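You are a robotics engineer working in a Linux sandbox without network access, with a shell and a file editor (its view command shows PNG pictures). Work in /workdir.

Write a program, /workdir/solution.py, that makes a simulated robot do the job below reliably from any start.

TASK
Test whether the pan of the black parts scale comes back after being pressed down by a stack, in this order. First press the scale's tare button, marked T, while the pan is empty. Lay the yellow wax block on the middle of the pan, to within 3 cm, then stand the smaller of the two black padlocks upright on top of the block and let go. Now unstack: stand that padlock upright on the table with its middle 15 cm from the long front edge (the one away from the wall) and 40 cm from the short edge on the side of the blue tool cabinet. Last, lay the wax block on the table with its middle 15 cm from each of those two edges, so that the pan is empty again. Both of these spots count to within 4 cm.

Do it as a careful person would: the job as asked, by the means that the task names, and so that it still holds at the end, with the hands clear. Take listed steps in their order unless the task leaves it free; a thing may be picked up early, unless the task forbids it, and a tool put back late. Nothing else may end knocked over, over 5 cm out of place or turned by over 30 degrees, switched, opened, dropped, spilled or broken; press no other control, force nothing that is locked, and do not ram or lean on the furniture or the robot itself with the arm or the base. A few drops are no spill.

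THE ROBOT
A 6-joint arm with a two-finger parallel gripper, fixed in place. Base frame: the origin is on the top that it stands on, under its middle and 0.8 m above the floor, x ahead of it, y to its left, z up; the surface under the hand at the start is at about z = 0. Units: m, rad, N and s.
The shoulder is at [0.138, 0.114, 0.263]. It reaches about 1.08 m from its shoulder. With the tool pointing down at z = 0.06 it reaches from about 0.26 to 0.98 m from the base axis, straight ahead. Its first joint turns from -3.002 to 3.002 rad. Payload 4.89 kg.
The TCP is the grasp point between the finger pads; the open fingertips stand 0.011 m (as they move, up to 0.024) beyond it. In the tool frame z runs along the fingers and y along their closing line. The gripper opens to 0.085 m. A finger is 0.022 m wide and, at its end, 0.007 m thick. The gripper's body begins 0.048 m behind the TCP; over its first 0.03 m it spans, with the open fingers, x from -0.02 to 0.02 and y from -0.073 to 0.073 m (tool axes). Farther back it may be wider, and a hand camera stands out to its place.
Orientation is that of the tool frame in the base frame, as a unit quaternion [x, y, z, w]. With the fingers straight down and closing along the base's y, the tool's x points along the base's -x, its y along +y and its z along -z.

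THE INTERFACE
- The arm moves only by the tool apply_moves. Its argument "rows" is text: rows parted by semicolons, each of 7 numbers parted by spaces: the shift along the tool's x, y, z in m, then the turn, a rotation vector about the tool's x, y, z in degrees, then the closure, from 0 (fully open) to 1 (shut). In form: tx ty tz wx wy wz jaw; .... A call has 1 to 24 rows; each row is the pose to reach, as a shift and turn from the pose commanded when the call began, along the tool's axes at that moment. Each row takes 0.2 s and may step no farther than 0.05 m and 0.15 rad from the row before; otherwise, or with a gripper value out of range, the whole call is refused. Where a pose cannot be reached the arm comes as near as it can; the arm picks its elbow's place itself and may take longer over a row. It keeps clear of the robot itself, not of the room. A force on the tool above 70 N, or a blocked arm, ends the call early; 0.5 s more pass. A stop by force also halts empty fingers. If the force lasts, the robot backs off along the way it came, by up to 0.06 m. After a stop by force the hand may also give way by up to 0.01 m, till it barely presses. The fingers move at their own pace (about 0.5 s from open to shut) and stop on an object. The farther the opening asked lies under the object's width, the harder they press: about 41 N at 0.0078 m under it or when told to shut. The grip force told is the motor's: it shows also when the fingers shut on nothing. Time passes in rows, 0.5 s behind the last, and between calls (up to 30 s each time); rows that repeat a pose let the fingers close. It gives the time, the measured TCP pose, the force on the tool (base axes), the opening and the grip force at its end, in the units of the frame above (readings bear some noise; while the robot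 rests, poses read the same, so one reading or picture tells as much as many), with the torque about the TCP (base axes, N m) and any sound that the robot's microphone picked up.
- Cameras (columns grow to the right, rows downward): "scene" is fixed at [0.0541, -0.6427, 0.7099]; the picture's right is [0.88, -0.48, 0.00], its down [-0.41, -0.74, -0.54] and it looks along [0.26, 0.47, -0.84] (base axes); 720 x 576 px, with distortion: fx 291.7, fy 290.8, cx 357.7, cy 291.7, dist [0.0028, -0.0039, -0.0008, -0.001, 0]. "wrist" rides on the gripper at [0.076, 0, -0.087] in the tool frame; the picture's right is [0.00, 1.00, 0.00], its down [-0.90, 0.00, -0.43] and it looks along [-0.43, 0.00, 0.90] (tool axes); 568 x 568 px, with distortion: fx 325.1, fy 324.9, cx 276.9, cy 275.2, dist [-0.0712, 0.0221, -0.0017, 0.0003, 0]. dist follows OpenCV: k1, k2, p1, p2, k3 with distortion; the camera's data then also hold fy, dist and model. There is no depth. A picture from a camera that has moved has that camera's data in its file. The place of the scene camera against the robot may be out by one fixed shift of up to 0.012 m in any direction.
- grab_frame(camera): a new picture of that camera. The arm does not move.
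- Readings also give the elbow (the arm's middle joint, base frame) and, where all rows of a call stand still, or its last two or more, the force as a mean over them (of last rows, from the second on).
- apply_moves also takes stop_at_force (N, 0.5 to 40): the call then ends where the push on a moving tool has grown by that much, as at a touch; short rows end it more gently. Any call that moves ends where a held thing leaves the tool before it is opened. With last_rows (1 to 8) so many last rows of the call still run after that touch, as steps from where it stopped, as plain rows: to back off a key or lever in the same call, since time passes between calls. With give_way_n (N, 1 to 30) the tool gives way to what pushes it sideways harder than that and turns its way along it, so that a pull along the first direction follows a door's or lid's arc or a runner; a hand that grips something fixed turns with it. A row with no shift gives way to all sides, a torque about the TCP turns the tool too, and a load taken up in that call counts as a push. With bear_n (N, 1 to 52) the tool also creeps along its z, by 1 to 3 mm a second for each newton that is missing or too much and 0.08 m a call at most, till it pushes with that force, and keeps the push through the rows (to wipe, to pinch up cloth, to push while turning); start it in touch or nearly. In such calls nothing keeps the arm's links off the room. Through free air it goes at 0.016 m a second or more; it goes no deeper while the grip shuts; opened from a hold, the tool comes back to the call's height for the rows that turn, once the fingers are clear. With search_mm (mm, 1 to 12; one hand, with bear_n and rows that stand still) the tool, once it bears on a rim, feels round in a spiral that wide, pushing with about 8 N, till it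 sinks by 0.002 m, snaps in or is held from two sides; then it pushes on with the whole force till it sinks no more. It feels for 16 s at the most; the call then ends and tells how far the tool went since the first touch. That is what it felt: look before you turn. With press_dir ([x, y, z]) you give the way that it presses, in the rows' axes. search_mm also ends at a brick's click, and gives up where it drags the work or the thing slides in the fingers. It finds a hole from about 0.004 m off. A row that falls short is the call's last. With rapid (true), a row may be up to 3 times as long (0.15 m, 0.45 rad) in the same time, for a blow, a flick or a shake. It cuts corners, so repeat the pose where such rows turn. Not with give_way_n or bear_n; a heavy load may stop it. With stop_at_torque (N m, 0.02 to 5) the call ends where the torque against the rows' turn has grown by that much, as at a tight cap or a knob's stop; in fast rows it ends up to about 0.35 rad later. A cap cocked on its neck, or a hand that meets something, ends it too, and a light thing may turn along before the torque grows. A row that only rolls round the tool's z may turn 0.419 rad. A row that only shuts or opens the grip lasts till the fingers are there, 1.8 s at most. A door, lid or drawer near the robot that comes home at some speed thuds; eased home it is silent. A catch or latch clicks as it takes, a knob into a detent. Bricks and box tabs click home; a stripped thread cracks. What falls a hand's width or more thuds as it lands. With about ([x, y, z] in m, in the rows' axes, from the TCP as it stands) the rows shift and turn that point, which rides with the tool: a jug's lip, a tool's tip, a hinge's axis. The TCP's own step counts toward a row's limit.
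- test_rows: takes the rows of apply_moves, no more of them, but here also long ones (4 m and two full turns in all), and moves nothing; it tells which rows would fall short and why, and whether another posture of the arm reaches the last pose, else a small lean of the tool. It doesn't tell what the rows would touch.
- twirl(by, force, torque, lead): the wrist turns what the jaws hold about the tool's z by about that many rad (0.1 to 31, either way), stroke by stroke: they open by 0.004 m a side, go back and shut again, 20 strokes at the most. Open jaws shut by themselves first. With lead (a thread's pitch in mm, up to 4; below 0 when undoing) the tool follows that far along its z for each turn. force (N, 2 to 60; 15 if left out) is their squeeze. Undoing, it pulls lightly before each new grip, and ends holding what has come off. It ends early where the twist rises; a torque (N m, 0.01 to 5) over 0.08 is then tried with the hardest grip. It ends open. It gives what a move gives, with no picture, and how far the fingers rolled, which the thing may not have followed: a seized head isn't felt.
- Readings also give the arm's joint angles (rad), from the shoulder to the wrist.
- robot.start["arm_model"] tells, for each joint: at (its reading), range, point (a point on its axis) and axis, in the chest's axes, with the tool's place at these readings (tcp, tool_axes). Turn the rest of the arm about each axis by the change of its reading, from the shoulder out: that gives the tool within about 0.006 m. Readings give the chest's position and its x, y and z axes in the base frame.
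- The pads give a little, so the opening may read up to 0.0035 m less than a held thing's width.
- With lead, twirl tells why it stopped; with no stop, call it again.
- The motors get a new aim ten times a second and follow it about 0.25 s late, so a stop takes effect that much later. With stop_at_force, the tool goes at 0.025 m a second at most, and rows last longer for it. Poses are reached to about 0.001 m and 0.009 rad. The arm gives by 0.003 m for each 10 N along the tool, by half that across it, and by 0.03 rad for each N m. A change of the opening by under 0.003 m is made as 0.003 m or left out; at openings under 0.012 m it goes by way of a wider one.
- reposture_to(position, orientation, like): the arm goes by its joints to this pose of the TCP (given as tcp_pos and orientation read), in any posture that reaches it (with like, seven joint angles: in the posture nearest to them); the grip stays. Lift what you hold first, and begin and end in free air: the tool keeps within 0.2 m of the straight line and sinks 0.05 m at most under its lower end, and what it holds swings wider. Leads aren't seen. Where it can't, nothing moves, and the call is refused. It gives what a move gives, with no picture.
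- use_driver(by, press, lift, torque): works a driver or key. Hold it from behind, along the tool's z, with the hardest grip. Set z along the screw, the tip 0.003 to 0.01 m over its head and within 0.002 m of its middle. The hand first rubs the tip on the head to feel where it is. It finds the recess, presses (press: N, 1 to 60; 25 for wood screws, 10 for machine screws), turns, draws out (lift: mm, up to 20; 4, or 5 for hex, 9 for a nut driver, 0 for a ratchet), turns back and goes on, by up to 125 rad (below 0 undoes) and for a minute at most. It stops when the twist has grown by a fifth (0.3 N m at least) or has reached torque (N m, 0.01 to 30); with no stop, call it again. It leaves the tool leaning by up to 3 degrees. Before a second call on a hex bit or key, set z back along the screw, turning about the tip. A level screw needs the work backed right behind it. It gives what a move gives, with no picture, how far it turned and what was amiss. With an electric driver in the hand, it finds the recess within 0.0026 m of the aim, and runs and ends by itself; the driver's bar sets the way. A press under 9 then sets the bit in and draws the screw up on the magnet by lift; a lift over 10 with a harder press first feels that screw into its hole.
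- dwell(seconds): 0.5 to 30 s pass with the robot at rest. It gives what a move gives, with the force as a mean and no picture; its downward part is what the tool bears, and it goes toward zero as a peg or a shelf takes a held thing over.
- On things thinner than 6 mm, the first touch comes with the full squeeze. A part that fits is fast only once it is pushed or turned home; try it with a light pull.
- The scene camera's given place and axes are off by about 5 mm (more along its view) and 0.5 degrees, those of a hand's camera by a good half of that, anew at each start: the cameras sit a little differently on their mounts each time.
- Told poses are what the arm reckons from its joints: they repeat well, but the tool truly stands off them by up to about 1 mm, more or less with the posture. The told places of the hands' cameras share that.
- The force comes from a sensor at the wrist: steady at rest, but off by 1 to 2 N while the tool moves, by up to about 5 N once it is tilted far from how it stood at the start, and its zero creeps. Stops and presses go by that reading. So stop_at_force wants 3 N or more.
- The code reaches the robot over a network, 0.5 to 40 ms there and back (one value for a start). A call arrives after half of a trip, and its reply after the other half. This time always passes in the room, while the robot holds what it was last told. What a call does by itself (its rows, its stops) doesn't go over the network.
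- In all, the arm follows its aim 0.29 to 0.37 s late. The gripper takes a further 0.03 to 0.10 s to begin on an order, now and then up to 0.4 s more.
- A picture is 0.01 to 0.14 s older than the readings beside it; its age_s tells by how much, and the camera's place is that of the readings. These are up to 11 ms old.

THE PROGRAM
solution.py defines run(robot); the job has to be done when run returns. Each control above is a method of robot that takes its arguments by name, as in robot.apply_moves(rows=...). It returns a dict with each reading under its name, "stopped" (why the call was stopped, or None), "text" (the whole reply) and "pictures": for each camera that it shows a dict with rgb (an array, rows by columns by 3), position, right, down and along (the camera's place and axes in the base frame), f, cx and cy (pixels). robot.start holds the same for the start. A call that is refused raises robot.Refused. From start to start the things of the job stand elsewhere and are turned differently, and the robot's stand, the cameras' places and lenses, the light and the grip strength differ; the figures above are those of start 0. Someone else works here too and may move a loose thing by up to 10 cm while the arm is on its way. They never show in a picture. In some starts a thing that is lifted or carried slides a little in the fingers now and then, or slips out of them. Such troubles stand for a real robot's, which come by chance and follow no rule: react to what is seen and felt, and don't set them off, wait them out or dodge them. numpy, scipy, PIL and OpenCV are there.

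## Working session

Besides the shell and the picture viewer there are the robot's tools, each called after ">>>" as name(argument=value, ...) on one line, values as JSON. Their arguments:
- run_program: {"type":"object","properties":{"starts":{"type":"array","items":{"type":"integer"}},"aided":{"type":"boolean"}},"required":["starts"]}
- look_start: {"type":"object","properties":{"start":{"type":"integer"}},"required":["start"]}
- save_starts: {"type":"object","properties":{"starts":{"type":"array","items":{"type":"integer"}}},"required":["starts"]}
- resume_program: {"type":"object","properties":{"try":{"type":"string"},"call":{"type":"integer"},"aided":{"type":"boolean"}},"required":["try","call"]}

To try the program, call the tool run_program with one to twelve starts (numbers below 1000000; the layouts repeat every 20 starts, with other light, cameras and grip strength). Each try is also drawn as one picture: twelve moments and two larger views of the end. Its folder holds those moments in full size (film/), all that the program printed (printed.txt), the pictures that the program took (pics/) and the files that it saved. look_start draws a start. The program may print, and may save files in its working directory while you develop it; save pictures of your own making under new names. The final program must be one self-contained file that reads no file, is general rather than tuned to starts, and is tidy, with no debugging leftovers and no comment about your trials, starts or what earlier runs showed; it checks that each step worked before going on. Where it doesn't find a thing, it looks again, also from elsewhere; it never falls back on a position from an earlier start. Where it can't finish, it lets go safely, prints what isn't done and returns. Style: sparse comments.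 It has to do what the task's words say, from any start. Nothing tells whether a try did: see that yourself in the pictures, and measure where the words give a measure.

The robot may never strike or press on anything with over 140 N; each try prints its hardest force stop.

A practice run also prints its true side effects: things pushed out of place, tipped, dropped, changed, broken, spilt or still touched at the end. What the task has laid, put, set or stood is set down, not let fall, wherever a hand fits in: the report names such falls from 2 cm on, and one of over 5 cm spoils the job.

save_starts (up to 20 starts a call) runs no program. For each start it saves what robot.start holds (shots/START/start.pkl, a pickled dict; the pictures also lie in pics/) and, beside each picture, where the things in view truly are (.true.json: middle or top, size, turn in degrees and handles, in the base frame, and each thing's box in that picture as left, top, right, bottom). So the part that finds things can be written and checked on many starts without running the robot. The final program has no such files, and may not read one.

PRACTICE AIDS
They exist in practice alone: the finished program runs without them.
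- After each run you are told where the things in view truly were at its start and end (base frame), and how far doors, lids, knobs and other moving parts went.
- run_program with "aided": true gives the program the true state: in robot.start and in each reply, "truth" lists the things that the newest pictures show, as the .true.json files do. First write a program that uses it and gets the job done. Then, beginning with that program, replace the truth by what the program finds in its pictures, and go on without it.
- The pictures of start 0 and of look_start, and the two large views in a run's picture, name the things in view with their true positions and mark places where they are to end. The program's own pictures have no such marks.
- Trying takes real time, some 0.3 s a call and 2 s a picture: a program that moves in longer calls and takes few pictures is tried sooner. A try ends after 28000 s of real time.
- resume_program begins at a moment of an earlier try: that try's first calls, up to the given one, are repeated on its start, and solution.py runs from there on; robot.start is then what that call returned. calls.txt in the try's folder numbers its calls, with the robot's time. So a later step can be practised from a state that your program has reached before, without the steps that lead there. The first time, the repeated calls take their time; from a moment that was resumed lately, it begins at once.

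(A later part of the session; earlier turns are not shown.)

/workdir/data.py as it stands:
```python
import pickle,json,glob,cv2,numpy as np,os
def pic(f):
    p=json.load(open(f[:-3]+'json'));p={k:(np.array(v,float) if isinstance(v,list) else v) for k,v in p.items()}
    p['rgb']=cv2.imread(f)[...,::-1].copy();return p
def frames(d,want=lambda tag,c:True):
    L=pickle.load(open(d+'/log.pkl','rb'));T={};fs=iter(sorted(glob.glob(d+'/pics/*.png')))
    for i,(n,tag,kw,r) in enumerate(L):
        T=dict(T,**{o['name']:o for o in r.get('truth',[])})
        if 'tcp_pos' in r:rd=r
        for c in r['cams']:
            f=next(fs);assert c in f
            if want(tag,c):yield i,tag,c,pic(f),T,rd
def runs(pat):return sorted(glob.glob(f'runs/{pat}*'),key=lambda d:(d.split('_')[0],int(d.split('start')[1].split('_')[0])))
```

```bash
cd /workdir; cat src/vision.py
```

```text
# ---------------------------------------------------------------- pictures

class View:
    """A picture redrawn as if its camera looked straight down. Its layers are NaN where nothing is seen."""

    def __init__(self, picture, hand=(), focal=325, half=430):
        self.eye = np.array(picture["position"])
        self.focal, self.half = focal, half
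        axes = np.array([picture["right"], picture["down"], picture["along"]])
        steps = np.arange(-half, half + 1) / focal
        rays = grid(steps, steps, [-1]).reshape(len(steps), len(steps), 3) @ axes.T
        source = self.through_lens(picture, rays).astype(np.float32)
        source[rays[..., 2] < 0.45 * np.linalg.norm(rays, axis=-1)] = -10
        image = np.ascontiguousarray(picture["rgb"], np.float32)
        clear = np.ones(image.shape[:2], np.uint8)
        for part in hand:
            corners = self.through_lens(picture, (part - self.eye) @ axes.T)
            cv2.fillConvexPoly(clear, cv2.convexHull(corners.astype(np.int32)), 0)
        clear = cv2.erode(clear, np.ones((7, 7), np.uint8), borderValue=0)
        self.seen = cv2.remap(clear, source, None, cv2.INTER_NEAREST) > 0
        image = cv2.remap(image, source, None, cv2.INTER_LINEAR, borderMode=cv2.BORDER_REPLICATE)
        self.red, self.green, self.blue = cv2.split(cv2.GaussianBlur(image, (0, 0), 0.7))

    @staticmethod
    def through_lens(picture, rays):
        k1, k2, p1, p2, k3 = picture.get("dist", np.zeros(5))
        depth = np.maximum(rays[..., 2], 1e-3)
        x, y = rays[..., 0] / depth, rays[..., 1] / depth
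        r2 = np.minimum(x * x + y * y, 4)
        radial = 1 + r2 * (k1 + r2 * (k2 + r2 * k3))
        x, y = (x * radial + 2 * p1 * x * y + p2 * (r2 + 2 * x * x),
                y * radial + 2 * p2 * x * y + p1 * (r2 + 2 * y * y))
        return np.stack([picture["cx"] + picture["f"] * x, picture["cy"] + picture.get("fy", picture["f"]) * y], -1)

    def pixel_size(self, z):
        return (self.eye[2] - z) / self.focal

    def pixels(self, points):
        return (points[..., :2] - self.eye[:2]) / self.pixel_size(points[..., 2:]) + self.half

    def sample(self, layer, points, order=1):
        where = np.moveaxis(self.pixels(points), -1, 0)
        return ndimage.map_coordinates(getattr(self, layer), where, order=order, cval=np.nan)

    def shows(self, point, radius):
        return np.isfinite(self.sample("warm", point + radius * grid(*[(-1, 1)] * 3))).all()

    def disc(self, diameter):
        return cv2.getStructuringElement(cv2.MORPH_ELLIPSE, (int(diameter / self.pixel_size(0.04)) | 1,) * 2)

    def masked(self, values):
        return np.where(self.seen, values, np.nan).astype(np.float32)

    @cached_property
    def warm(self):
        """1 on wood and wax, 0 on all that is grey, black or blue."""
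        chroma = self.red - self.blue
        return self.masked(ramp(chroma / (self.red + 10), 0.2, 0.42) * ramp(chroma, 15, 50))

    @cached_property
    def level(self):
        wood = self.red[self.warm > 0.9]
        return np.percentile(wood, 70) if wood.size > 500 else 200.0

    @cached_property
    def cold(self):
        return 1 - self.warm

    @cached_property
    def light(self):
        return self.masked(np.log(self.green + 20))

    @cached_property
    def vivid(self):
        return self.masked(0.5 * np.log(np.maximum(self.red - self.blue, 0) + 40))

    @cached_property
    def yellow(self):
        return self.masked(np.clip((self.green - self.blue) / np.maximum(self.red - self.blue, 30), 0, 1))

    @cached_property
    def steel_blue(self):
        return self.masked((self.red < 0.6 * self.blue) & (self.blue < 0.8 * self.level) & (self.green > 0.62 * self.red + 0.38 * self.blue)
                           & (self.green < self.blue) & (self.blue > 30))

    @cached_property
    def dull(self):
        brightness = np.maximum(self.red, 2 * self.blue - self.red) / self.level
        return ramp(brightness + 0.3 * np.nan_to_num(self.warm), 0.8, 0.55).astype(np.float32)

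    @cached_property
    def dark(self):
        """1 on black bodies, also where a shackle lies across them."""
        return self.masked(cv2.morphologyEx(self.dull, cv2.MORPH_CLOSE, self.disc(0.013)))

    @cached_property
    def dim(self):
        return self.masked(-np.log(self.red / self.level + 0.2))

    @cached_property
    def bare(self):
        clutter = ((self.warm < 0.5) | (self.dull > 0.8) | ~self.seen).astype(np.uint8)
        return self.masked(1 - cv2.dilate(clutter, self.disc(0.007)))

    @cached_property
    def glint(self):
        """1 on thin bright metal."""
        blue = cv2.GaussianBlur(np.minimum(self.blue, self.green), (0, 0), 0.0011 / self.pixel_size(0.04))
        return self.masked(np.tanh(cv2.morphologyEx(blue, cv2.MORPH_TOPHAT, self.disc(0.011)) / (0.35 * self.level)))

    def mute(self, corners):
        """Keeps white print within these corners from passing for metal."""
        inside = np.zeros(self.seen.shape, np.uint8)
        cv2.fillConvexPoly(inside, cv2.convexHull(self.pixels(corners)[:, ::-1].astype(np.int32)), 1)
        np.minimum(self.glint, 0.3, out=self.glint, where=inside > 0)


def mean_seen(values, least=0.6):
    """Mean over the last axis, marked down if less than the given share of it is seen."""
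    return np.nansum(values, -1) / np.maximum(np.isfinite(values).sum(-1), least * values.shape[-1])


def climb(score, start, step, halvings=4):
    """Pattern search for the best parameters nearby; score rates many sets of them at once."""
    moves = grid(*[(0, -size, size) if size else (0,) for size in step])
    for _ in range(40):
        values = score(start + moves)
        best = np.argmax(values)
        start = start + moves[best]
        if best == 0:
            moves, halvings = moves / 2, halvings - 1
            if not halvings:
                break
    return start, values[best]


def outline(corners, flat=None, count=64):
    """Points round a convex body whose corners appear at flat, with their outward normals."""
    flat = corners[:, :2] if flat is None else flat
    ring = cv2.convexHull(flat.astype(np.float32), returnPoints=False)[:, 0]
    ring = np.r_[ring, ring[0]]
    sides = np.diff(flat[ring], axis=0)
    lengths = np.linalg.norm(sides, axis=1)
    run = np.r_[0, np.cumsum(lengths)]
    along = (np.arange(count) + 0.5) / count * run[-1]
    side = np.searchsorted(run, along) - 1
    points = np.column_stack([np.interp(along, run, values) for values in corners[ring].T])
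    return points, np.c_[sides[side, 1], -sides[side, 0], np.zeros(count)] / lengths[side, None]


def rectangle(size, centre=(0, 0, 0)):
    return grid((-size[0] / 2, size[0] / 2), (-size[1] / 2, size[1] / 2), [0]) + centre


def drop(view, layer, places, edge, band):
    """How much a layer falls from inside to outside at each point of an outline."""
    points, normals = edge
    offsets = band * np.array([-1, -0.6, -0.25, 0.25, 0.6, 1])
    values = view.sample(layer, placed(places, points[:, None] + offsets[:, None] * normals[:, None]))
    return values[..., :3].mean(-1) - values[..., 3:].mean(-1)


def find_rectangles(view, layers, size, z, cell, count):
    """Places where some layer falls across all four sides of a level rectangle at height z."""
    shrink = min(view.pixel_size(z) / cell, 1)
    images = [cv2.resize(getattr(view, name), None, fx=shrink, fy=shrink, interpolation=cv2.INTER_AREA)
              for name in layers]
    width = len(images[0])
    cell = view.pixel_size(z) * len(view.seen) / width
    middle = (width - 1) / 2
    best, best_yaw = np.zeros((2, width, width), np.float32)
    a, b = (int(round(length / 2 / cell)) for length in size[:2])
    for yaw in range(0, 180, 5):
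        turn = cv2.getRotationMatrix2D((middle, middle), -yaw, 1)
        sides = np.zeros((4, width, width), np.float32)
        for image in images:
            turned = cv2.warpAffine(image, turn, (width, width), borderValue=np.nan)
            for axis, reach, box in ((0, a, (2 * b - 1, 1)), (1, b, (1, 2 * a - 1))):
                fall = np.nan_to_num(np.roll(turned, 1, axis) - np.roll(turned, -1, axis))
                fall = cv2.blur(np.clip(fall, -0.25, 0.25), box)
                for k, sign in enumerate((1, -1)):
                    sides[2 * axis + k] = np.maximum(sides[2 * axis + k], sign * np.roll(fall, -sign * reach, axis))
        score = cv2.warpAffine(np.prod(sides + 0.01, 0) ** 0.25, turn, (width, width),
                               flags=cv2.WARP_INVERSE_MAP | cv2.INTER_LINEAR)
        best_yaw[score > best] = yaw * DEG
        best = np.maximum(best, score)
    peaks = np.argwhere((best == ndimage.maximum_filter(best, b)) & (best > 0.02))
    peaks = peaks[np.argsort(-best[tuple(peaks.T)])[:count]]
    return [np.r_[view.eye[:2] + (peak - middle) * cell, z, best_yaw[tuple(peak)]] for peak in peaks]


# ---------------------------------------------------------------- finding things

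@dataclass
class Table:
    """Its x runs along the front edge and its y toward the wall; end is the sign of x on the cabinet's side."""
    place: np.ndarray
    end: int = 0

    def point(self, from_side, from_front):
        return placed(self.place, [self.end * (TABLE[0] / 2 - from_side), from_front - TABLE[1] / 2, 0.0])

    def inset(self, points):
        return (TABLE / 2 - np.abs(local(self.place, points)[..., :2])).min(-1)

    def from_wall(self, points):
        return TABLE[1] / 2 - local(self.place, points)[..., 1]


def table_edge(views, places, edge, band):
    return mean_seen(np.stack([drop(view, "warm", places, edge, band) for view in views], -1), 0.001)


def find_table(views):
    steps = np.arange(-1.5, 1.5, 0.04)
    points = grid(steps, steps, [0])
    wood = np.nan_to_num(np.fmax.reduce([view.sample("warm", points) for view in views]) - 0.08)
    points, wood = points[wood != 0], wood[wood != 0]
    if (wood > 0.5).sum() < 100:
        return None
    edge = outline(rectangle(TABLE), count=120)

    def cover(places):
        return np.array([ramp(Table(place).inset(points), -0.02, 0.02) @ wood for place in places]) / (wood > 0.5).sum()

    def edged(places):
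        return table_edge(views, places, edge, 0.08).mean(-1)

    middle = np.median(points[wood > 0.5], 0)
    places = np.array([climb(cover, np.r_[middle, yaw * DEG], [0.08, 0.08, 0, 8 * DEG], 3)[0]
                       for yaw in range(0, 180, 30)])
    place, fit = climb(edged, places[np.argmax(cover(places) + edged(places))], [0.02, 0.02, 0, 2 * DEG], 3)
    if local(place, np.zeros(3))[1] > 0:    # the robot is mounted at the front edge
        place[3] += np.pi
    return Table(place) if fit > 0.15 else None


def cabinet_end(views, table):
    beyond = grid(TABLE[0] / 2 + np.arange(0.04, 0.5, 0.02), np.arange(-0.5, 0.9, 0.02), [0])
    blue = {end: sum(np.nansum(view.sample("steel_blue", placed(table.place, beyond * [end, 1, 1]))) for view in views)
            for end in (1, -1)}
    end = max(blue, key=blue.get)
    return end if blue[end] > 2 * blue[-end] + 30 else 0


def fit_table(views, table):
    """Fits the front edge and the cabinet's edge; also tells how clearly the fainter one shows."""
    along = np.linspace(0.02, 0.6, 50)
    points = np.r_[grid(along, [0], [0]), grid([0], along, [0])] - np.r_[TABLE / 2, 0]
    edge = points * [-table.end, 1, 1], np.repeat([[0, -1, 0], [table.end, 0, 0]], len(along), 0)

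    def clearness(places, band):
        return table_edge(views, places, edge, band).reshape(len(places), 2, -1).mean(-1)

    place = table.place
    for band in (0.08, 0.03, 0.01):
        place, _ = climb(lambda places: clearness(places, band).sum(1), place, [band / 3, band / 3, 0, band / 3], 3)
    return Table(place, table.end), clearness(place[None], 0.012).min()


def letter_t(view, places):
    """How clearly a white T shows on the button of scales at these places."""
    stroke = np.r_[grid([-0.0025, 0, 0.0025], [0.0037], [0]), grid([0], [-0.0035, -0.001, 0.0015], [0])]
    ground = np.r_[grid([-0.003, 0.003], [-0.0035, -0.001, 0.001], [0]), grid([-0.002, 0.002], [0.0065], [0])]
    stroke, ground = (np.nan_to_num(view.sample("light", placed(places, BUTTON + points)), nan=blind)
                      for points, blind in ((stroke, 0), (ground, 9)))
    return (stroke.mean(-1) + stroke.min(-1) - ground.mean(-1) - ground.max(-1)) / 2


def fit_button(view, place):
    """Shifts the scale to where its T shows best."""
    steps = np.arange(-0.012, 0.0121, 0.0007)
    places = place + grid(steps, steps, [0], [0])
    scores = letter_t(view, places)
    return Thing(SCALE, places[scores.argmax()], score=scores.max())


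def fit_scale(view, place):
    """Fits the outline of a black slab that has a light display at one end."""
    arc = np.array([direction(angle) for angle in np.arange(0, 360, 15) * DEG])
    corners = rectangle(SCALE - 0.036, [0, 0, SCALE[2] - 0.004])[:, None] + 0.018 * arc
    edge = outline(corners.reshape(-1, 3), count=100)
    for band in (0.02, 0.008):
        place, fit = climb(lambda places: mean_seen(drop(view, "cold", places, edge, band), 0.8),
                           place, [band / 3, band / 3, 0, band * 3])
    display = outline(rectangle([0.066, 0.024], DISPLAY))
    places = np.array([place, place + [0, 0, 0, np.pi]])
    lit = mean_seen(np.tanh(drop(view, "light", places, display, 0.008) / 0.3))
    return Thing(SCALE, places[lit.argmax()], score=fit * ramp(lit.max(), 0, 0.4))


def find_scale(view):
    return [fit_scale(view, place * [1, 1, 0, 1]) for place in find_rectangles(view, ["cold"], SCALE, SCALE[2], 0.006, 3)]


def fit_wax(view, place):
    """Fits the top face. The score is near 1 for a plain yellow face with an edge all round."""
    edge = outline(rectangle(WAX_TOP, WAX[2] * UP))

    def falls(places, width):
        band = width * view.pixel_size(WAX[2])
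        return np.maximum(drop(view, "light", places, edge, band), drop(view, "vivid", places, edge, band))

    for width in (8, 4):
        place, _ = climb(lambda places: mean_seen(np.arcsinh(falls(places, width) / 0.1)),
                         place, [0.0015, 0.0015, 0, 2 * DEG], 3)
    face = placed(place, grid(np.linspace(-0.38, 0.38, 11), np.linspace(-0.34, 0.34, 7), [1]) * WAX)
    hue = view.sample("yellow", face)
    if np.isfinite(hue).mean() < 0.5:
        return Thing(WAX, place)
    wood = np.median(np.r_[view.yellow[view.warm > 0.9], 0.55])
    return Thing(WAX, place, score=mean_seen(ramp(falls(place, 5), 0.02, 0.1), 0.8)
                 * ramp(np.nanpercentile(hue + view.sample("cold", face) * 9, 15) - wood, -0.04, 0.03)
                 * ramp(np.nanmean(view.sample("warm", face)), 0.3, 0.6))


def find_wax(view, support):
    found = []
    for level in (0.0, SCALE[2]):
        for place in find_rectangles(view, ["light", "vivid", "yellow"], WAX_TOP, level + WAX[2], 0.0025, 4):
            floors = support(placed(place, rectangle(WAX / 2)))
            place[2] = np.maximum(floors, 0).mean()
            if floors.max() >= 0 and abs(place[2] - level) < 0.01:
                found.append(fit_wax(view, place))
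    return found


def padlock_shape(size, lying):
    """Points on the body's skin, inside the body and along the shackle, in the frame of the place."""
    width, thickness, height = size
    angles = np.arange(0, 360, 15) * DEG
    section = np.c_[np.cos(angles), np.sin(angles)]
    section = np.sign(section) * np.abs(section) ** 0.55 * [width / 2, thickness / 2]
    skin = np.array([(x, y, z) for z in (-height / 2, height / 2) for x, y in section])
    radius = 0.305 * width
    angles = np.linspace(0, np.pi, 9)
    shackle = np.c_[radius * np.cos(angles), 0 * angles, height / 2 + radius * (0.66 + np.sin(angles))]
    if lying:
        core = grid([-0.36, 0, 0.36], [0.3], [-0.38, 0, 0.38]) * size
        shackle = np.r_[shackle, grid([-radius, radius], [0], [height / 2 + 0.3 * radius])]
        return [points[:, [2, 0, 1]] + thickness / 2 * UP for points in (skin, core, shackle)]
    core = grid([-0.3, 0, 0.3], [0], [-0.3, 0.3]) * size
    return [points + height / 2 * UP for points in (skin, core, shackle[1:-1])]


def padlock_likeness(views, core, shackle, outlined=0.0):
    """Up to 1 for a bright shackle on a dark body, up to 2 if that body also stands out from its ground."""
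    shiny = [mean_seen(view.sample("glint", shackle), 0.8) for view in views]
    dark = [mean_seen(view.sample("dark", core), 0.8) for view in views]
    return ((np.mean(shiny, 0) + np.min(shiny, 0)) / 2 + outlined) * ramp(np.mean(dark, 0), 0.4, 0.8)


def fit_padlock(views, padlock):
    count = len(views)
    views = [view for view in views if view.shows(padlock.centre, 0.012)] or views
    skin, core, shackle = padlock_shape(padlock.size, padlock.lying)
    place = padlock.place
    for band in (0.005, 0.003):
        edges = [outline(skin, view.pixels(placed(place, skin)) @ turn_z(place[3])[:2, :2], 40) for view in views]

        def score(places):
            outlined = [mean_seen(drop(view, "dark", places, edge, band)
                                  + np.tanh(drop(view, "dim", places, edge, band) / 0.5), 0.8) / 2
                        for view, edge in zip(views, edges)]
            return padlock_likeness(views, placed(places, core), placed(places, shackle), np.mean(outlined, 0))
        place, fit = climb(score, place, [band / 2, band / 2, 0, 6 * DEG], 3)
    return Thing(padlock.size, place, padlock.lying, fit * np.sqrt(len(views) / count))


def find_padlocks(views, support, middle, reach, stances=(False, True)):
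    """The best fits of the small padlock round a point."""
    steps = np.arange(-reach, reach, 0.003)
    spots = grid(middle[0] + steps, middle[1] + steps, [0])
    spots[:, 2] = support(spots)
    spots = spots[spots[:, 2] >= 0]
    near = spots[:, None] + grid([-0.005, 0.005], [-0.005, 0.005], [0.012])
    spots = spots[mean_seen(np.concatenate([view.sample("dark", near) for view in views], -1), 0.5) > 0.3]
    found = []
    for lying in stances if len(spots) else ():
        skin, core, shackle = padlock_shape(PADLOCK, lying)
        yaws = np.arange(0, 360 if lying else 180, 12) * DEG
        scores = np.array([padlock_likeness(views, spots[:, None] + core @ turn_z(yaw).T,
                                            spots[:, None] + shackle @ turn_z(yaw).T) for yaw in yaws])
        best = scores.max(0)
        for _ in range(5):
            k = np.argmax(best)
            if best[k] < 0.08:
                break
            found.append(fit_padlock(views, Thing(PADLOCK, np.r_[spots[k], yaws[scores[:, k].argmax()]], lying)))
            best[np.linalg.norm(spots - spots[k], axis=1) < 0.012] = 0
    return found


def likeliest(things, count, least=0.4):
    """The best fits that are at different places."""
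    kept = []
    for thing in sorted(things, key=lambda thing: -thing.score):
        if thing.score >= least and all(apart(thing.place, other.place) > 0.03 for other in kept):
            kept.append(thing)
    return kept[:count]


def best_of(things, least):
    return next(iter(likeliest(things, 1, least)), None)
```

```bash
cd /workdir; cat src/job.py
```

```text
# ---------------------------------------------------------------- room to move

class Clutter:
    """Heights of what stands on the table: the space through which no picture shows bare wood."""
    CELL = 0.005

    def __init__(self, table, views):
        self.table = table
        xs, ys = (np.arange(-half, half, self.CELL) for half in TABLE / 2)
        self.points = placed(table.place, grid(xs, ys, [0])).reshape(len(xs), len(ys), 3)
        self.inset = table.inset(self.points)
        self.fixed = np.zeros(self.inset.shape)
        solid = self.inset > 0.02
        for z in np.arange(0.003, 0.12, 0.003):
            for view in views:
                solid[solid.copy()] = ~(view.sample("bare", self.points[solid] + z * UP, 0) > 0.5)
            self.fixed[solid] = z
        self.heights = self.fixed

    def level(self, thing, height, margin):
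        self.fixed[thing.covers(self.points, margin)] = height

    def occupy(self, things):
        self.heights = self.fixed.copy()
        for thing in things:
            self.heights[thing.covers(self.points, 0.004)] = thing.top + SHACKLE * (thing.size is PADLOCK)

    def below(self, points, heights):
        cells = (local(self.table.place, points)[..., :2] + TABLE / 2) / self.CELL
        return ndimage.map_coordinates(heights, np.moveaxis(cells, -1, 0), order=1)

    def room(self):
        """How far the bare wood reaches round each cell."""
        return ndimage.distance_transform_edt(self.heights == 0) * self.CELL

    def route(self, start, end, hazard):
        """A smooth way that keeps to bare wood and away from the edges, in case the load falls."""
        cost = (1 + hazard + 4 * np.exp(-self.room() / 0.03) + 30 * np.exp(-self.inset / 0.04)
                + 700 * ndimage.gaussian_filter(np.maximum(self.heights - SCALE[2], 0), 8))[::3, ::3]
        points = self.points[::3, ::3].reshape(-1, 3)
        index = np.arange(cost.size).reshape(cost.shape)
        pairs = [(index[1:], index[:-1]), (index[:, 1:], index[:, :-1]),
                 (index[1:, 1:], index[:-1, :-1]), (index[1:, :-1], index[:-1, 1:])]
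        a, b = (np.concatenate([pair[side].ravel() for pair in pairs]) for side in (0, 1))
        weights = np.linalg.norm(points[a] - points[b], axis=1) * (cost.flat[a] + cost.flat[b])
        first, last = (np.linalg.norm(points[:, :2] - point[:2], axis=1).argmin() for point in (start, end))
        _, onward = dijkstra(sparse.csr_matrix((weights, (a, b)), (cost.size,) * 2), False, last, True)
        cells = [first]
        while cells[-1] != last:
            cells.append(onward[cells[-1]])
        way = ndimage.gaussian_filter1d(points[[first] * 2 + cells + [last] * 2, :2], 2.5, 0, mode="nearest")
        return way + np.linspace(start[:2] - way[0], end[:2] - way[-1], len(way))


def hand_points(opening):
    """Points on the fingers, their linkages, the camera and the housings, in the tool frame."""
    half, tip = opening / 2, fingertip(opening)
    points = np.r_[grid([-0.011, 0, 0.011], half + np.array([0, 0.008]), [tip]),
                   grid([-0.011, 0.011], half + np.array([0, 0.014]), [tip - 0.013, tip - 0.027]),
                   grid([-0.019, 0.019], half + np.array([0, 0.016, 0.032]), [tip - 0.041]),
                   grid([-0.02, 0.02], [0, 0.035, 0.073], [-0.05, -0.075]),
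                   grid([-0.056, -0.038, 0.062, 0.08, 0.099], [0, 0.017], [-0.083, -0.1, -0.125]),
                   grid([-0.042, 0.042], [0, 0.03], [-0.11, -0.14, -0.17, -0.2])]
    return np.r_[points, points * [1, -1, 1]]


@dataclass
class Grasp:
    thing: Thing
    pose: np.ndarray
    width: float
    quarter: int                            # the hand's heading against the thing's yaw, in right angles

    @property
    def opening(self):
        return min(self.width + 0.025, OPEN)

    @property
    def rights(self):
        """Whether a quarter turn of the hand stands the thing up."""
        return self.thing.lying and self.quarter == 2 and self.pose[4] > STEEP - DEG

    @property
    def held(self):
        """The thing's centre in the tool frame."""
        return (self.thing.centre - self.pose[:3]) @ tool_axes(self.pose)

    def release(self, spot, heading):
        """The pose that rests the thing on a spot."""
        pose = np.r_[spot, heading, self.pose[4] - np.pi / 2 * self.rights, 0]
        height = self.thing.size[2] if self.rights else self.thing.extent[2]
        pose[:3] += height / 2 * UP - tool_axes(pose) @ self.held
        return pose


def grasp_of(thing, quarter, gap, tilt, lean=0.0, skew=0.0):
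    """The pads' ends meet the middle of the thing, their lowest corner a gap above its foot."""
    width, middle = thing.extent[1 - quarter % 2], thing.place[:3]
    if thing.lying and quarter % 2:
        width, middle = width + SHACKLE, placed(thing.place, [SHACKLE / 2, 0, 0])
    pose = np.r_[middle, thing.place[3] + quarter * np.pi / 2 + skew, tilt, lean]
    axes, tip = tool_axes(pose), fingertip(width)
    pose[:2] -= axes[:2, 2] * (tip - 0.011)
    pose[2] += gap + np.abs(axes[2]) @ [0.011, width / 2 + 0.02, tip]
    return Grasp(thing, pose, width, quarter)


def grasps(thing):
    """Ways to take a thing, each with its awkwardness, the handiest first."""
    if thing.size is WAX:
        quarters, gaps, leans = {0: 0, 2: 0}, {0.006: 0, 0.013: 8}, (0, 4, 8, 12)
    elif thing.lying:
        quarters, gaps, leans = {0: 0, 1: 30, 2: 0, 3: 30}, {0.002: 0}, (0, 3)
    else:
        quarters, gaps, leans = {0: 0, 1: 35, 2: 0, 3: 35}, {0.008: 0, 0.014: 6}, (0, 4, 8)
    tilts = {tilt * DEG: abs(tilt - TILT / DEG) * 0.6 for tilt in (-30, -20, -10, 0, 15, 27, 33, 41, STEEP / DEG)}
    options = []
    for quarter, gap, tilt, lean, skew in itertools.product(quarters, gaps, tilts, leans, (0, 5, 10)):
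        cost = quarters[quarter] + gaps[gap] + tilts[tilt] + 1.5 * lean + 0.8 * skew
        if thing.lying and not (quarter == 2 and tilt > STEEP - DEG):
            cost += 35
        options += [(cost, quarter, gap, tilt, a * DEG, b * DEG) for a in {lean, -lean} for b in {skew, -skew}]
    for cost, *option in sorted(options):
        yield cost, grasp_of(thing, *option)


# ---------------------------------------------------------------- the job

class Job:
    def __init__(self, robot):
        self.robot = robot
        self.arm = Arm(robot)
        self.table = self.clutter = self.scale = self.wax = self.padlock = self.grasp = None
        self.decoys, self.missed = [], []

    # looking

    def hand_view(self, picture):
        arm = self.arm
        view = View(picture, [arm.position + part @ arm.axes.T for part in hand_parts(arm.reading["grip_width"])])
        if self.scale:
            for size, centre in (((0.052, 0.018), LABEL), ((0.076, 0.034), DISPLAY), ((0.02, 0.02), BUTTON)):
                view.mute(placed(self.scale.place, rectangle(size, centre)))
        return view

    def snap(self):
        return self.hand_view(self.robot.grab_frame(camera="wrist")["pictures"]["wrist"])

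    def scene(self):
        return View(self.robot.grab_frame(camera="scene")["pictures"]["scene"], focal=110)

    def allowed(self, pose, spare=1.0):
        """Within reach, also at the height of travel, and clear of what stands along the wall."""
        return (self.arm.reaches(pose, spare) and self.arm.reaches(at_height(pose, max(pose[2], HIGH)), spare)
                and (self.table is None or self.table.from_wall(self.arm.wrist(pose)).min() > WALL_GAP))

    def look(self, eye, headings=HEADINGS):
        """A picture straight down from this place, or from as near to it as the arm comes."""
        arm, heading = self.arm, self.arm.pose[3]
        home = self.table.place[:3] if self.table else np.array([0.5, 0, 0])
        for share in np.linspace(0, 1, 21):
            poses = [np.r_[eye + share * (home - eye) * [1, 1, 0], turn, TILT, 0] for turn in headings]
            poses = [np.r_[pose[:3] - tool_axes(pose) @ CAMERA, pose[3:]] for pose in poses]
            poses = [arm.unwound(pose) for pose in poses if self.allowed(pose)]
            if poses:
                arm.opening = OPEN
                arm.travel(min(poses, key=lambda pose: abs(pose[3] - heading)), HIGH)
                return self.snap()
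            headings = HEADINGS
        raise Failed("the hand camera cannot get there")

    def lookouts(self, height):
        """Places from which the part of the table ahead of the robot is seen."""
        spots = placed(self.table.place, grid(np.linspace(-0.66, 0.66, 8), [-0.28, 0.04], [height]))
        offsets = spots[:, :2] - self.arm.hub[:2]
        radius = np.linalg.norm(offsets, axis=1)
        return list(spots[(radius > 0.28) & (radius < 1.1) & (offsets[:, 0] > 0.3 * radius)])

    def sweep(self, height):
        spots = self.lookouts(height)
        while spots:
            spots.sort(key=lambda spot: -apart(spot, self.arm.position))
            yield self.look(spots.pop())

    def support(self, points, wax=None):
        """The height on which a thing would rest at each point, or -1 off the table."""
        heights = np.where(self.table.inset(points) > 0, 0.0, -1.0)
        heights[self.scale.covers(points)] = SCALE[2]
        if wax:
            heights[wax.covers(points, -0.002)] = wax.top
        return heights

    def locate(self, name, glimpse, inspect, leads):
        """Looks closely at each lead, then searches the table. A doubtful sighting counts only after that."""
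        def further(height):
            checked = []
            for view in self.sweep(height):
                for lead in likeliest(glimpse(view), 2):
                    if all(apart(lead.place, place) > 0.05 for place in checked):
                        checked.append(lead.place)
                        yield lead

        doubtful = []
        for lead in itertools.chain(leads, further(0.3), further(0.38)):
            thing, sure = inspect(lead)
            if sure:
                return thing
            doubtful += [thing] if thing else []
        if not doubtful:
            raise Failed(f"the {name} was not found")
        return best_of(doubtful, 0)

    def inspect_scale(self, lead):
        scale = best_of(find_scale(self.look(lead.place[:3] + 0.3 * UP)), 0.45)
        if scale:
            view = self.look(placed(scale.place, BUTTON) + 0.17 * UP)
            scale = best_of([fit_button(view, scale.place)], 0.1)
        return scale, scale and scale.score > 0.2

    def glimpse_wax(self, view):
        return find_wax(view, self.support)

    def inspect_wax(self, lead):
        for offset in ([0, 0, 0.28], [-0.06, 0.03, 0.34]):
            wax = best_of(self.glimpse_wax(self.look(lead.place[:3] + offset)), 0.55)
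            if wax and wax.score > 0.75:
                return wax, True
        return wax, False

    def small_padlocks(self, views, middle, reach, stances=(False, True)):
        """Fits of the small padlock. What the bigger one fits as well is left out from then on."""
        found = find_padlocks(views, lambda points: self.support(points, self.wax), middle, reach, stances)
        if self.clutter:
            for padlock in found:
                padlock.score *= 1 - 0.4 * ramp(self.clutter.below(padlock.place[None, :3], self.clutter.fixed)[0], 0.03, 0.05)
        else:
            for padlock in likeliest(found, 3):
                big = fit_padlock(views, Thing(BIG_PADLOCK, padlock.place, padlock.lying))
                if big.score > max(0.9, 0.87 * padlock.score):
                    self.decoys.append(big)
        return [padlock for padlock in found if not any(big.covers(padlock.centre, 0.008) for big in self.decoys)]

    def glimpse_padlock(self, view, stances=(False, True)):
        return self.small_padlocks([view], view.eye, 0.2, stances)

    def inspect_padlock(self, lead):
        for _ in range(3):
            eye = lead.place[:3] + 0.235 * UP
            views = [self.look(eye)]
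            heading = self.arm.pose[3]
            views += [self.look(eye + turn_z(heading) @ [-0.06, side, 0], [heading]) for side in (-0.06, 0.06)]
            lead = best_of(self.small_padlocks(views, eye, 0.15), 0.45)
            if not lead or apart(lead.place, eye) < 0.05:
                break
        return lead, lead and lead.score > (0.6 if self.scale.covers(lead.centre, 0.02) else 0.8)

    def find_wax(self, leads=None):
        self.wax = self.locate("wax block", self.glimpse_wax, self.inspect_wax, [self.wax] if leads is None else leads)
        return self.wax

    def find_padlock(self, leads=None):
        self.padlock = self.locate("small padlock", self.glimpse_padlock, self.inspect_padlock,
                                   [self.padlock] if leads is None else leads)
        return self.padlock

    def survey(self):
        pictures = self.robot.start["pictures"]
        scenes, views = [View(pictures["scene"], focal=110)], [self.hand_view(pictures["wrist"])]
        for side in (0, -0.25, 0.25):
            views.append(self.look(np.array([0.5, side, 0.36])))
            scenes.append(self.scene())
            self.table = find_table(scenes + views)
            if self.table:
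                break
        else:
            raise Failed("the table was not found")
        visited = [views[-1].eye]
        while spots := [spot for spot in self.lookouts(0.36) if all(apart(spot, seen) > 0.1 for seen in visited)]:
            visited.append(min(spots, key=lambda spot: apart(spot, visited[-1]) + apart(spot, self.arm.hub)))
            views.append(self.look(visited[-1]))
            self.table = find_table(scenes + views) or self.table
        self.table.end = cabinet_end(scenes + views, self.table)
        if not self.table.end:
            raise Failed("the blue tool cabinet was not found")
        for inset in (0.1, 0.25, None):
            self.table, clearness = fit_table(views, self.table)
            if clearness > 0.3:
                return views
            if inset:
                views.append(self.look(self.table.point(inset, inset) + 0.4 * UP))
        raise Failed("the table's edges were not found")

    def explore(self):
        views = self.survey()

        def leads(glimpse):
            return likeliest([thing for view in views for thing in glimpse(view)], 3)

        self.scale = self.locate("scale", find_scale, self.inspect_scale, leads(find_scale))
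        self.wax = best_of(leads(self.glimpse_wax), 0.75) or self.find_wax([])
        self.find_padlock(leads(lambda view: self.glimpse_padlock(view, [False])))
        self.clutter = Clutter(self.table, views)
        self.clutter.level(self.scale, 0, 0.025)
        self.clutter.level(self.scale, SCALE[2], 0.003)
        self.clutter.level(self.padlock, 0, 0.016)
        for big in self.decoys:
            if not self.scale.covers(big.centre, 0.04):
                self.clutter.level(big, 2 * big.top, 0.008)

    # handling

    def strain(self, pose, *openings, spare=1.0):
        """A cost for how deep the hand would reach into other things."""
        if not self.allowed(pose, spare):
            return np.inf
        return 3000 * max(self.depth(pose, np.vstack([hand_points(opening) for opening in openings])), 0)

    def depth(self, pose, points):
        housings = self.arm.wrist(pose)[:, None] + grid([-0.04, 0, 0.04], [-0.04, 0, 0.04], [-0.065])
        points = np.r_[pose[:3] + points @ tool_axes(pose).T, housings.reshape(-1, 3)]
        return (self.clutter.below(points, self.clutter.heights) - points[:, 2]).max()

    def free_spot(self, thing):
        """A place nearby with bare wood all round, where the hand can turn freely."""
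        points = self.clutter.points
        room = np.minimum(self.clutter.room(), self.clutter.inset - 0.02)
        radius, way, to_goal = (np.linalg.norm(points[..., :2] - point[:2], axis=-1)
                                for point in (self.arm.hub, thing.place, self.table.point(*PADLOCK_SPOT)))
        cost = way + 10 * np.maximum(0.09 - room, 0) + 10 * np.maximum(abs(radius - 0.58) - 0.12, 0) + (to_goal < 0.08)
        return points.reshape(-1, 3)[cost.argmin()]

    def best_release(self, grasp, spot):
        heading = self.arm.unwound(grasp.pose)[3]

        def cost(pose):
            strain = self.strain(pose, grasp.opening, spare=1.4)
            if strain < np.inf and grasp.thing.lying and not grasp.rights:
                again = grasp_of(Thing(PADLOCK, np.r_[spot, pose[3] - grasp.quarter * np.pi / 2], True), 2, 0.002, STEEP)
                strain += self.strain(again.pose, again.opening, spare=2.0)
            if strain == np.inf:
                return strain
            return strain + abs(self.arm.unwound(pose)[3] - heading) + 3 * (not self.allowed(pose, 2.5))

        return min(((cost(pose), pose) for pose in (grasp.release(spot, turn) for turn in HEADINGS)),
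                   key=lambda option: option[0])

    def plan(self, thing, spot):
        """The best pair of a grasp and a pose to let go in."""
        best, least = None, np.inf
        for cost, grasp in grasps(thing):
            if cost >= least:
                break
            cost += self.strain(grasp.pose, grasp.opening, grasp.width)
            cost += sum(25 for pose in self.missed
                        if apart(pose, grasp.pose) < 0.02 and abs(np.sin(pose[3] - grasp.pose[3])) < 0.3)
            if cost < least:
                extra, release = self.best_release(grasp, spot)
                if cost + extra < least:
                    best, least = (grasp, release), cost + extra
        if best is None:
            raise Failed("the thing lies where the hand cannot take it")
        return best

    def approach(self, thing, spot):
        """Hovers over the thing until it is seen where the hand is aimed. None if it has gone."""
        for _ in range(5):
            grasp, release = self.plan(thing, spot)
            self.arm.travel(at_height(grasp.pose, grasp.pose[2] + 0.06),
                            HIGH if apart(grasp.pose, self.arm.pose) > 0.02
                            or abs(wrap(grasp.pose[3] - self.arm.pose[3])) > 0.3 else 0)
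            view = self.snap()
            if not view.shows(thing.centre, 0.012):
                return grasp, release
            if thing.size is WAX:
                seen = best_of(self.glimpse_wax(view), 0.6)
            else:
                seen = best_of([fit_padlock([view], thing)], 0.3 * thing.score)
            if not seen:
                return None
            still = apart(seen.place, thing.place) < 0.004 and abs(np.sin(seen.place[3] - thing.place[3])) < 0.12
            if still:
                return grasp, release
            thing.place = seen.place
        return None

    def holding(self):
        return self.grasp is not None and self.arm.reading["grip_width"] > self.arm.opening + 0.002

    def take(self, grasp):
        arm = self.arm
        arm.grip(grasp.opening)
        if arm.line(grasp.pose, stop_at_force=6):
            if arm.position[2] > grasp.pose[2] + 0.007:
                return False
            arm.vertical(arm.position[2] + 0.003)
        width = arm.grip(grasp.width - 0.009)
        if not -0.007 < width - grasp.width < 0.003:
            return False
        self.grasp = grasp
        return True

    def carry(self, release):
        """Low over the table to just above the release. False if the thing is lost."""
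        arm, clutter, grasp = self.arm, self.clutter, self.grasp
        start, end = arm.pose, arm.unwound(release)
        radius, to_button = (np.linalg.norm(clutter.points[..., :2] - point[:2], axis=-1)
                             for point in (arm.hub, placed(self.scale.place, BUTTON)))
        farthest = max(apart(start, arm.hub), apart(end, arm.hub), 0.85)
        barred = (radius < 0.36) | (radius > farthest) | (self.table.from_wall(clutter.points) < WALL_GAP + 0.04)
        way = clutter.route(start, end, 30 * barred + 20 * np.exp(-to_button / 0.03))
        turning = np.cumsum(ramp(np.linalg.norm(way - arm.hub[:2], axis=1), 0.85, 0.7) + 0.02)
        turning = ramp(turning, turning[0], turning[-1])
        path = [np.r_[point, start[2] + (end[2] - start[2]) * share, start[3] + (end[3] - start[3]) * share,
                      start[4], start[5] * (1 - share)] for point, share in zip(way, turning)]
        path = np.r_[path, np.linspace(path[-1], end, 8)]
        if arm.passable(path):
            load = grasp.held + grid(*[(-1, 0, 1)] * 3) * [0.04, 0.04, grasp.thing.size[2] / 2] @ tool_axes(grasp.pose)
            points = np.r_[hand_points(grasp.opening), load]
            heights = ndimage.maximum_filter1d([pose[2] + self.depth(pose, points) + 0.025 for pose in path], 7)
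            path[:, 2] = ndimage.uniform_filter1d(np.maximum(heights, 0.075), 5)
            poses = legs([start, path[0]]) + eased(path, 0.75)
        else:
            poses = arm.way(at_height(end, HIGH), HIGH)
        stopped = arm.follow(poses + legs([poses[-1], at_height(end, end[2] + 0.016)]))
        return not stopped and self.holding()

    def set_down(self, z):
        stopped = self.arm.vertical(z, 0.1, stop_at_force=4)
        return bool(stopped) and "left the tool" not in stopped and self.holding()

    def let_go(self, opening):
        self.arm.grip(opening)
        self.grasp = None
        self.arm.vertical(HIGH)

    def transfer(self, thing, spot):
        """True if the thing was brought to the spot and set down there."""
        self.clutter.occupy(other for other in (self.wax, self.padlock) if other is not thing)
        aim = self.approach(thing, self.free_spot(thing) if thing.lying else spot)
        if not aim:
            return False
        grasp, release = aim
        if not self.take(grasp):
            self.missed.append(grasp.pose)
            self.let_go(grasp.opening)
            return False
        done = self.carry(release) and self.set_down(release[2] - 0.015)
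        centre = self.arm.position + self.arm.axes @ grasp.held
        thing.place = np.r_[centre[:2], spot[2] if done and not thing.lying else 0, thing.place[3]]
        self.let_go(grasp.opening)
        return done

    def put(self, find, spot, tolerance, set_down=False):
        for _ in range(14):
            thing = find()
            if set_down and not thing.lying and apart(thing.place, spot) < tolerance and abs(thing.place[2] - spot[2]) < 0.004:
                return
            set_down = self.transfer(thing, spot)
        raise Failed("it would not come to rest in its place")

    def make_safe(self):
        if self.holding():
            self.set_down(0.015)
        self.let_go(self.grasp.opening if self.grasp else self.arm.opening)

    # the steps

    def tare(self):
        arm = self.arm
        if self.scale.covers(self.wax.centre, 0.02) or self.scale.covers(self.padlock.centre):
            raise Failed("the pan is not empty")
        button = placed(self.scale.place, BUTTON)
        poses = [np.r_[button, heading, 32 * DEG, 0] for heading in HEADINGS]
        poses = [np.r_[button - tool_axes(pose) @ [-0.011, 0, fingertip(0)], pose[3:]] for pose in poses]
        poses = [arm.unwound(pose) for pose in poses if self.allowed(pose, 1.2)]
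        if not poses:
            raise Failed("the button is out of reach")
        aim = min(poses, key=lambda pose: abs(pose[3] - arm.pose[3]))
        arm.grip(0)
        for ahead, aside, force in ((0, 0, 12), (0, 0, 25), (5, 0, 25), (-5, 0, 25), (0, 6, 25), (0, -6, 25), (0, 0, 40)):
            pose = aim + np.r_[turn_z(aim[3]) @ [ahead, aside, 0] / 1000, 0, 0, 0]
            arm.travel(at_height(pose, pose[2] + 0.012), 0.08)
            arm.vertical(pose[2] - 0.022, 0.08, stop_at_force=force)
            if "click" in str(arm.reading.get("heard")):
                arm.vertical(HIGH)
                return
            arm.vertical(pose[2] + 0.012)
        raise Failed("the button did not click")

    def stack(self):
        pan = placed(self.scale.place, PAN)
        for _ in range(3):
            self.put(self.find_wax, pan, 0.016)
            self.put(self.find_padlock, self.wax.place[:3] + WAX[2] * UP, 0.018)
            self.wax = best_of(self.glimpse_wax(self.snap()), 0.6) or self.find_wax()
            if apart(self.wax.place, pan) < 0.025:
                return
            self.put(self.find_padlock, self.free_spot(self.padlock), 0.04)
        raise Failed("the block did not stay on the middle of the pan")

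    def unstack(self):
        for set_down in (False, True):
            self.put(self.find_padlock, self.table.point(*PADLOCK_SPOT), 0.02 + 0.008 * set_down, set_down)
            self.put(self.find_wax, self.table.point(*WAX_SPOT), 0.02 + 0.008 * set_down, set_down)


def run(robot):
    job = Job(robot)
    steps = [("find the things", job.explore), ("press the tare button", job.tare),
             ("stack the block and the padlock on the pan", job.stack), ("unstack them onto their spots", job.unstack)]
    for index, (_, step) in enumerate(steps):
        try:
            step()
        except (Failed, robot.Refused) as trouble:
            print(f"Not done: {'; '.join(name for name, _ in steps[index:])}. Reason: {trouble}.")
            job.make_safe()
            return
    print("Done.")
```

```bash
cd /workdir; cat src/trace.py; cat sum.py; ls -la runs/009_start1 runs/009_start1/pics runs/009_start12; cat runs/009_start1/calls.txt; tail -4 runs/009_start{3,4,41}/calls.txt; free -m; cat /sys/fs/cgroup/memory.max; cat fake.py
```

```text
import pickle, time, traceback
LOG = []; TR = []
def _t(t): return None if t is None else '%s%s %.2f' % (np.round(t.place * [1000, 1000, 1000, 1 / DEG]).astype(int), ' lying' * t.lying, t.score)
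def _f(r):
    if isinstance(r, Thing): return _t(r)
    if isinstance(r, Grasp): return 'q%d %s' % (r.quarter, _f(r.pose))
    if isinstance(r, np.ndarray) and r.shape == (6,): return str(np.round(np.r_[r[:3] * 1000, r[3:] / DEG]).astype(int))
    if isinstance(r, np.ndarray): return str(np.round(r * 1000).astype(int))
    if isinstance(r, list) and r and isinstance(r[0], Thing): return ' | '.join(map(_t, sorted(r, key=lambda t: -t.score)[:3]))
    if isinstance(r, tuple): return ' -> '.join(map(_f, r))
    return str(r)[:30]
def _wrap(name):
    f = getattr(Job, name)
    def g(self, *a, **k):
        r = f(self, *a, **k)
        TR.append('%3d p%d t%.0f %s: %s%s' % (len(LOG) - 1, sum(len(l[3]['cams']) for l in LOG) - 1, self.arm.reading.get('t', 0), name, _f(r), ' w=%.4f %s' % (self.arm.reading['grip_width'], str(self.arm.reading.get('stopped'))[-40:]) if name in ('take', 'carry', 'set_down') else ''))
        if name == 'explore':
            TR.append('corner %s wax %s padlock %s decoys %s' % (_f(self.table.point(0, 0)), _t(self.wax), _t(self.padlock), [_t(d) for d in self.decoys]))
            pickle.dump(dict(table=self.table.place, fixed=self.clutter.fixed, scale=self.scale.place, wax=self.wax.place, padlock=self.padlock.place), open('world.pkl', 'wb'))
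        return r
    setattr(Job, name, g)
for _n in 'explore inspect_scale inspect_wax inspect_padlock small_padlocks plan approach take carry set_down tare put'.split(): _wrap(_n)
class Spy:
    def __init__(s, robot):
        s.r = robot; s.start = robot.start; s.Refused = robot.Refused; s.note('start', {}, robot.start)
    def note(s, n, kw, r):
        d = {k: v for k, v in r.items() if k != 'pictures'}; d['cams'] = list(r.get('pictures', {}))
        LOG.append((n, '', kw, d)); return r
    def __getattr__(s, n):
        return lambda **kw: s.note(n, kw, getattr(s.r, n)(**kw))
_run = run
def run(robot):
    try: _run(Spy(robot))
    except Exception: print(traceback.format_exc()[-900:])
    finally:
        pickle.dump(LOG, open('log.pkl', 'wb')); open('trace.txt', 'w').write('\n'.join(TR) + '\n')
import sys,re,pickle,numpy as np
from data import runs
for d in runs(sys.argv[1]):
    L=open(d+'/trace.txt').read().split('\n');o=''
    for l in L:
        if ' take: False' in l:o+='T'
        elif ' carry: False' in l:o+='C'
        elif ' set_down: False' in l:o+='S'
        elif ' set_down: True' in l:o+='.'
        elif ' approach: None' in l:o+='A'
        elif ' put:' in l:o+='|'
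        elif 'inspect_' in l and not l.endswith('True'):o+='?'
        elif 'inspect_padlock' in l and 'lying' in l:o+='L'
        elif ' approach: q' in l:
            m=re.search(r'q(\d) \[(.*?)\]',l);v=list(map(int,m[2].split()))
            if v[4]!=27 or v[5] or int(m[1])%2:o+='(q%s,%d,%d)'%(m[1],v[4],v[5])
    sc=[float(l.split()[-3]) for l in L if 'inspect_padlock' in l and l.endswith('True')]
    print(d[5:],o,'minpad',min(sc,default=0))
runs/009_start1:
total 1236
drwxr-xr-x  4 agent agent    4096 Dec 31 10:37 .
drwxr-xr-x 37 agent agent    4096 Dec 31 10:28 ..
-rw-r--r--  1 agent agent     564 Jan  1  1970 calls.txt
drwxr-xr-x  2 agent agent    4096 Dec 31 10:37 film
-rw-r--r--  1 agent agent 1181599 Jan  1  1970 film.png
drwxr-xr-x  2 agent agent    4096 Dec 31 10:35 pics
-rw-r--r--  1 agent agent       0 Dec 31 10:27 printed.txt
-rw-r--r--  1 agent agent   57360 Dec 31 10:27 solution.py

runs/009_start1/pics:
total 7200
drwxr-xr-x 2 agent agent   4096 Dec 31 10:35 .
drwxr-xr-x 4 agent agent   4096 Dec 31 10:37 ..
-rw-r--r-- 1 agent agent    278 Jan  1  1970 000_scene.json
-rw-r--r-- 1 agent agent 599228 Jan  1  1970 000_scene.png
-rw-r--r-- 1 agent agent    276 Jan  1  1970 000_wrist.json
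-rw-r--r-- 1 agent agent 447752 Jan  1  1970 000_wrist.png
-rw-r--r-- 1 agent agent    279 Jan  1  1970 002_wrist.json
-rw-r--r-- 1 agent agent 468547 Jan  1  1970 002_wrist.png
-rw-r--r-- 1 agent agent    278 Jan  1  1970 003_scene.json
-rw-r--r-- 1 agent agent 602781 Jan  1  1970 003_scene.png
-rw-r--r-- 1 agent agent    274 Jan  1  1970 005_wrist.json
-rw-r--r-- 1 agent agent 466899 Jan  1  1970 005_wrist.png
-rw-r--r-- 1 agent agent    275 Jan  1  1970 007_wrist.json
-rw-r--r-- 1 agent agent 451873 Jan  1  1970 007_wrist.png
-rw-r--r-- 1 agent agent    277 Jan  1  1970 010_wrist.json
-rw-r--r-- 1 agent agent 432777 Jan  1  1970 010_wrist.png
-rw-r--r-- 1 agent agent    279 Jan  1  1970 012_wrist.json
-rw-r--r-- 1 agent agent 435862 Jan  1  1970 012_wrist.png
-rw-r--r-- 1 agent agent    278 Jan  1  1970 015_wrist.json
-rw-r--r-- 1 agent agent 430071 Jan  1  1970 015_wrist.png
-rw-r--r-- 1 agent agent    278 Jan  1  1970 017_wrist.json
-rw-r--r-- 1 agent agent 469526 Jan  1  1970 017_wrist.png
-rw-r--r-- 1 agent agent    280 Jan  1  1970 020_wrist.json
-rw-r--r-- 1 agent agent 451239 Jan  1  1970 020_wrist.png
-rw-r--r-- 1 agent agent    281 Jan  1  1970 022_wrist.json
-rw-r--r-- 1 agent agent 408152 Jan  1  1970 022_wrist.png
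-rw-r--r-- 1 agent agent    283 Jan  1  1970 025_wrist.json
-rw-r--r-- 1 agent agent 410148 Jan  1  1970 025_wrist.png
-rw-r--r-- 1 agent agent    280 Jan  1  1970 028_wrist.json
-rw-r--r-- 1 agent agent 401947 Jan  1  1970 028_wrist.png
-rw-r--r-- 1 agent agent    278 Jan  1  1970 030_wrist.json
-rw-r--r-- 1 agent agent 371003 Jan  1  1970 030_wrist.png
-rw-r--r-- 1 agent agent    281 Jan  1  1970 033_wrist.json
-rw-r--r-- 1 agent agent 416178 Jan  1  1970 033_wrist.png

runs/009_start12:
total 2168
drwxr-xr-x  4 agent agent    4096 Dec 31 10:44 .
drwxr-xr-x 37 agent agent    4096 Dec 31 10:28 ..
-rw-r--r--  1 agent agent    2695 Jan  1  1970 calls.txt
drwxr-xr-x  2 agent agent    4096 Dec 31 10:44 film
-rw-r--r--  1 agent agent 1317175 Jan  1  1970 film.png
-rw-r--r--  1 agent agent  365624 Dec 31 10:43 log.pkl
drwxr-xr-x  2 agent agent    4096 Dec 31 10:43 pics
-rw-r--r--  1 agent agent       6 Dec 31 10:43 printed.txt
-rw-r--r--  1 agent agent   57360 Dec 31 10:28 solution.py
-rw-r--r--  1 agent agent    4275 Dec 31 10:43 trace.txt
-rw-r--r--  1 agent agent  434759 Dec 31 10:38 world.pkl
1 2.8 s apply_moves
2 2.8 s grab_frame
3 2.9 s grab_frame
4 5.0 s apply_moves
5 5.0 s grab_frame
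6 7.4 s apply_moves
7 7.4 s grab_frame
8 11.4 s apply_moves
9 11.4 s grab_frame
10 13.9 s apply_moves
11 13.9 s grab_frame
12 16.5 s apply_moves
13 16.5 s grab_frame
14 19.9 s apply_moves
15 19.9 s grab_frame
16 23.6 s apply_moves
17 23.6 s grab_frame
18 26.3 s apply_moves
19 26.3 s grab_frame
20 29.5 s apply_moves
21 29.5 s grab_frame
22 35.2 s apply_moves
23 35.2 s grab_frame
24 38.1 s apply_moves
25 38.1 s grab_frame
26 65.0 s apply_moves
27 65.0 s grab_frame
               total        used        free      shared  buff/cache   available
Mem:            3984         277        3797          13          67        3707
Swap:              0           0           0
import pickle,json,numpy as np,sys
from scipy.spatial.transform import Rotation
import solution as S
class R:
    Refused=ValueError
    def __init__(s,i):
        s.start=pickle.load(open(f'shots/{i}/start.pkl','rb'));t=json.load(open(f'shots/{i}/pics/000_scene.true.json'))['things']
        pan=[o for o in t if o['name']=='parts scale pan'][0]['top']
        t.append({'name':'parts scale tare button','handles':[np.array(pan)+[-.035,-.112,.003]]})
        s.start['truth']=t;s.p=np.array(s.start['tcp_pos']);s.R=Rotation.from_quat(s.start['orientation']);s.n=0
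    def grab_frame(s,camera):return {}
    def apply_moves(s,rows,**k):
        r=np.array([[float(x) for x in a.split()] for a in rows.split(';')]);a=np.vstack([np.zeros(7),r]);s.n+=len(r)
        assert np.linalg.norm(np.diff(a[:,:3],axis=0),axis=1).max()<.047
        Q=Rotation.from_rotvec(a[:,3:6],degrees=True);assert (Q[:-1].inv()*Q[1:]).magnitude().max()<.14
        s.p=s.p+s.R.apply(r[-1,:3]);s.R=s.R*Q[-1]
        return dict(tcp_pos=s.p,orientation=s.R.as_quat(),stopped=None,grip_width=0)
for i in range(20):
    r=R(i);S.run(r);print(i,r.n,end='; ')tail: option used in invalid context -- 4
cat: /sys/fs/cgroup/memory.max: No such file or directory
```

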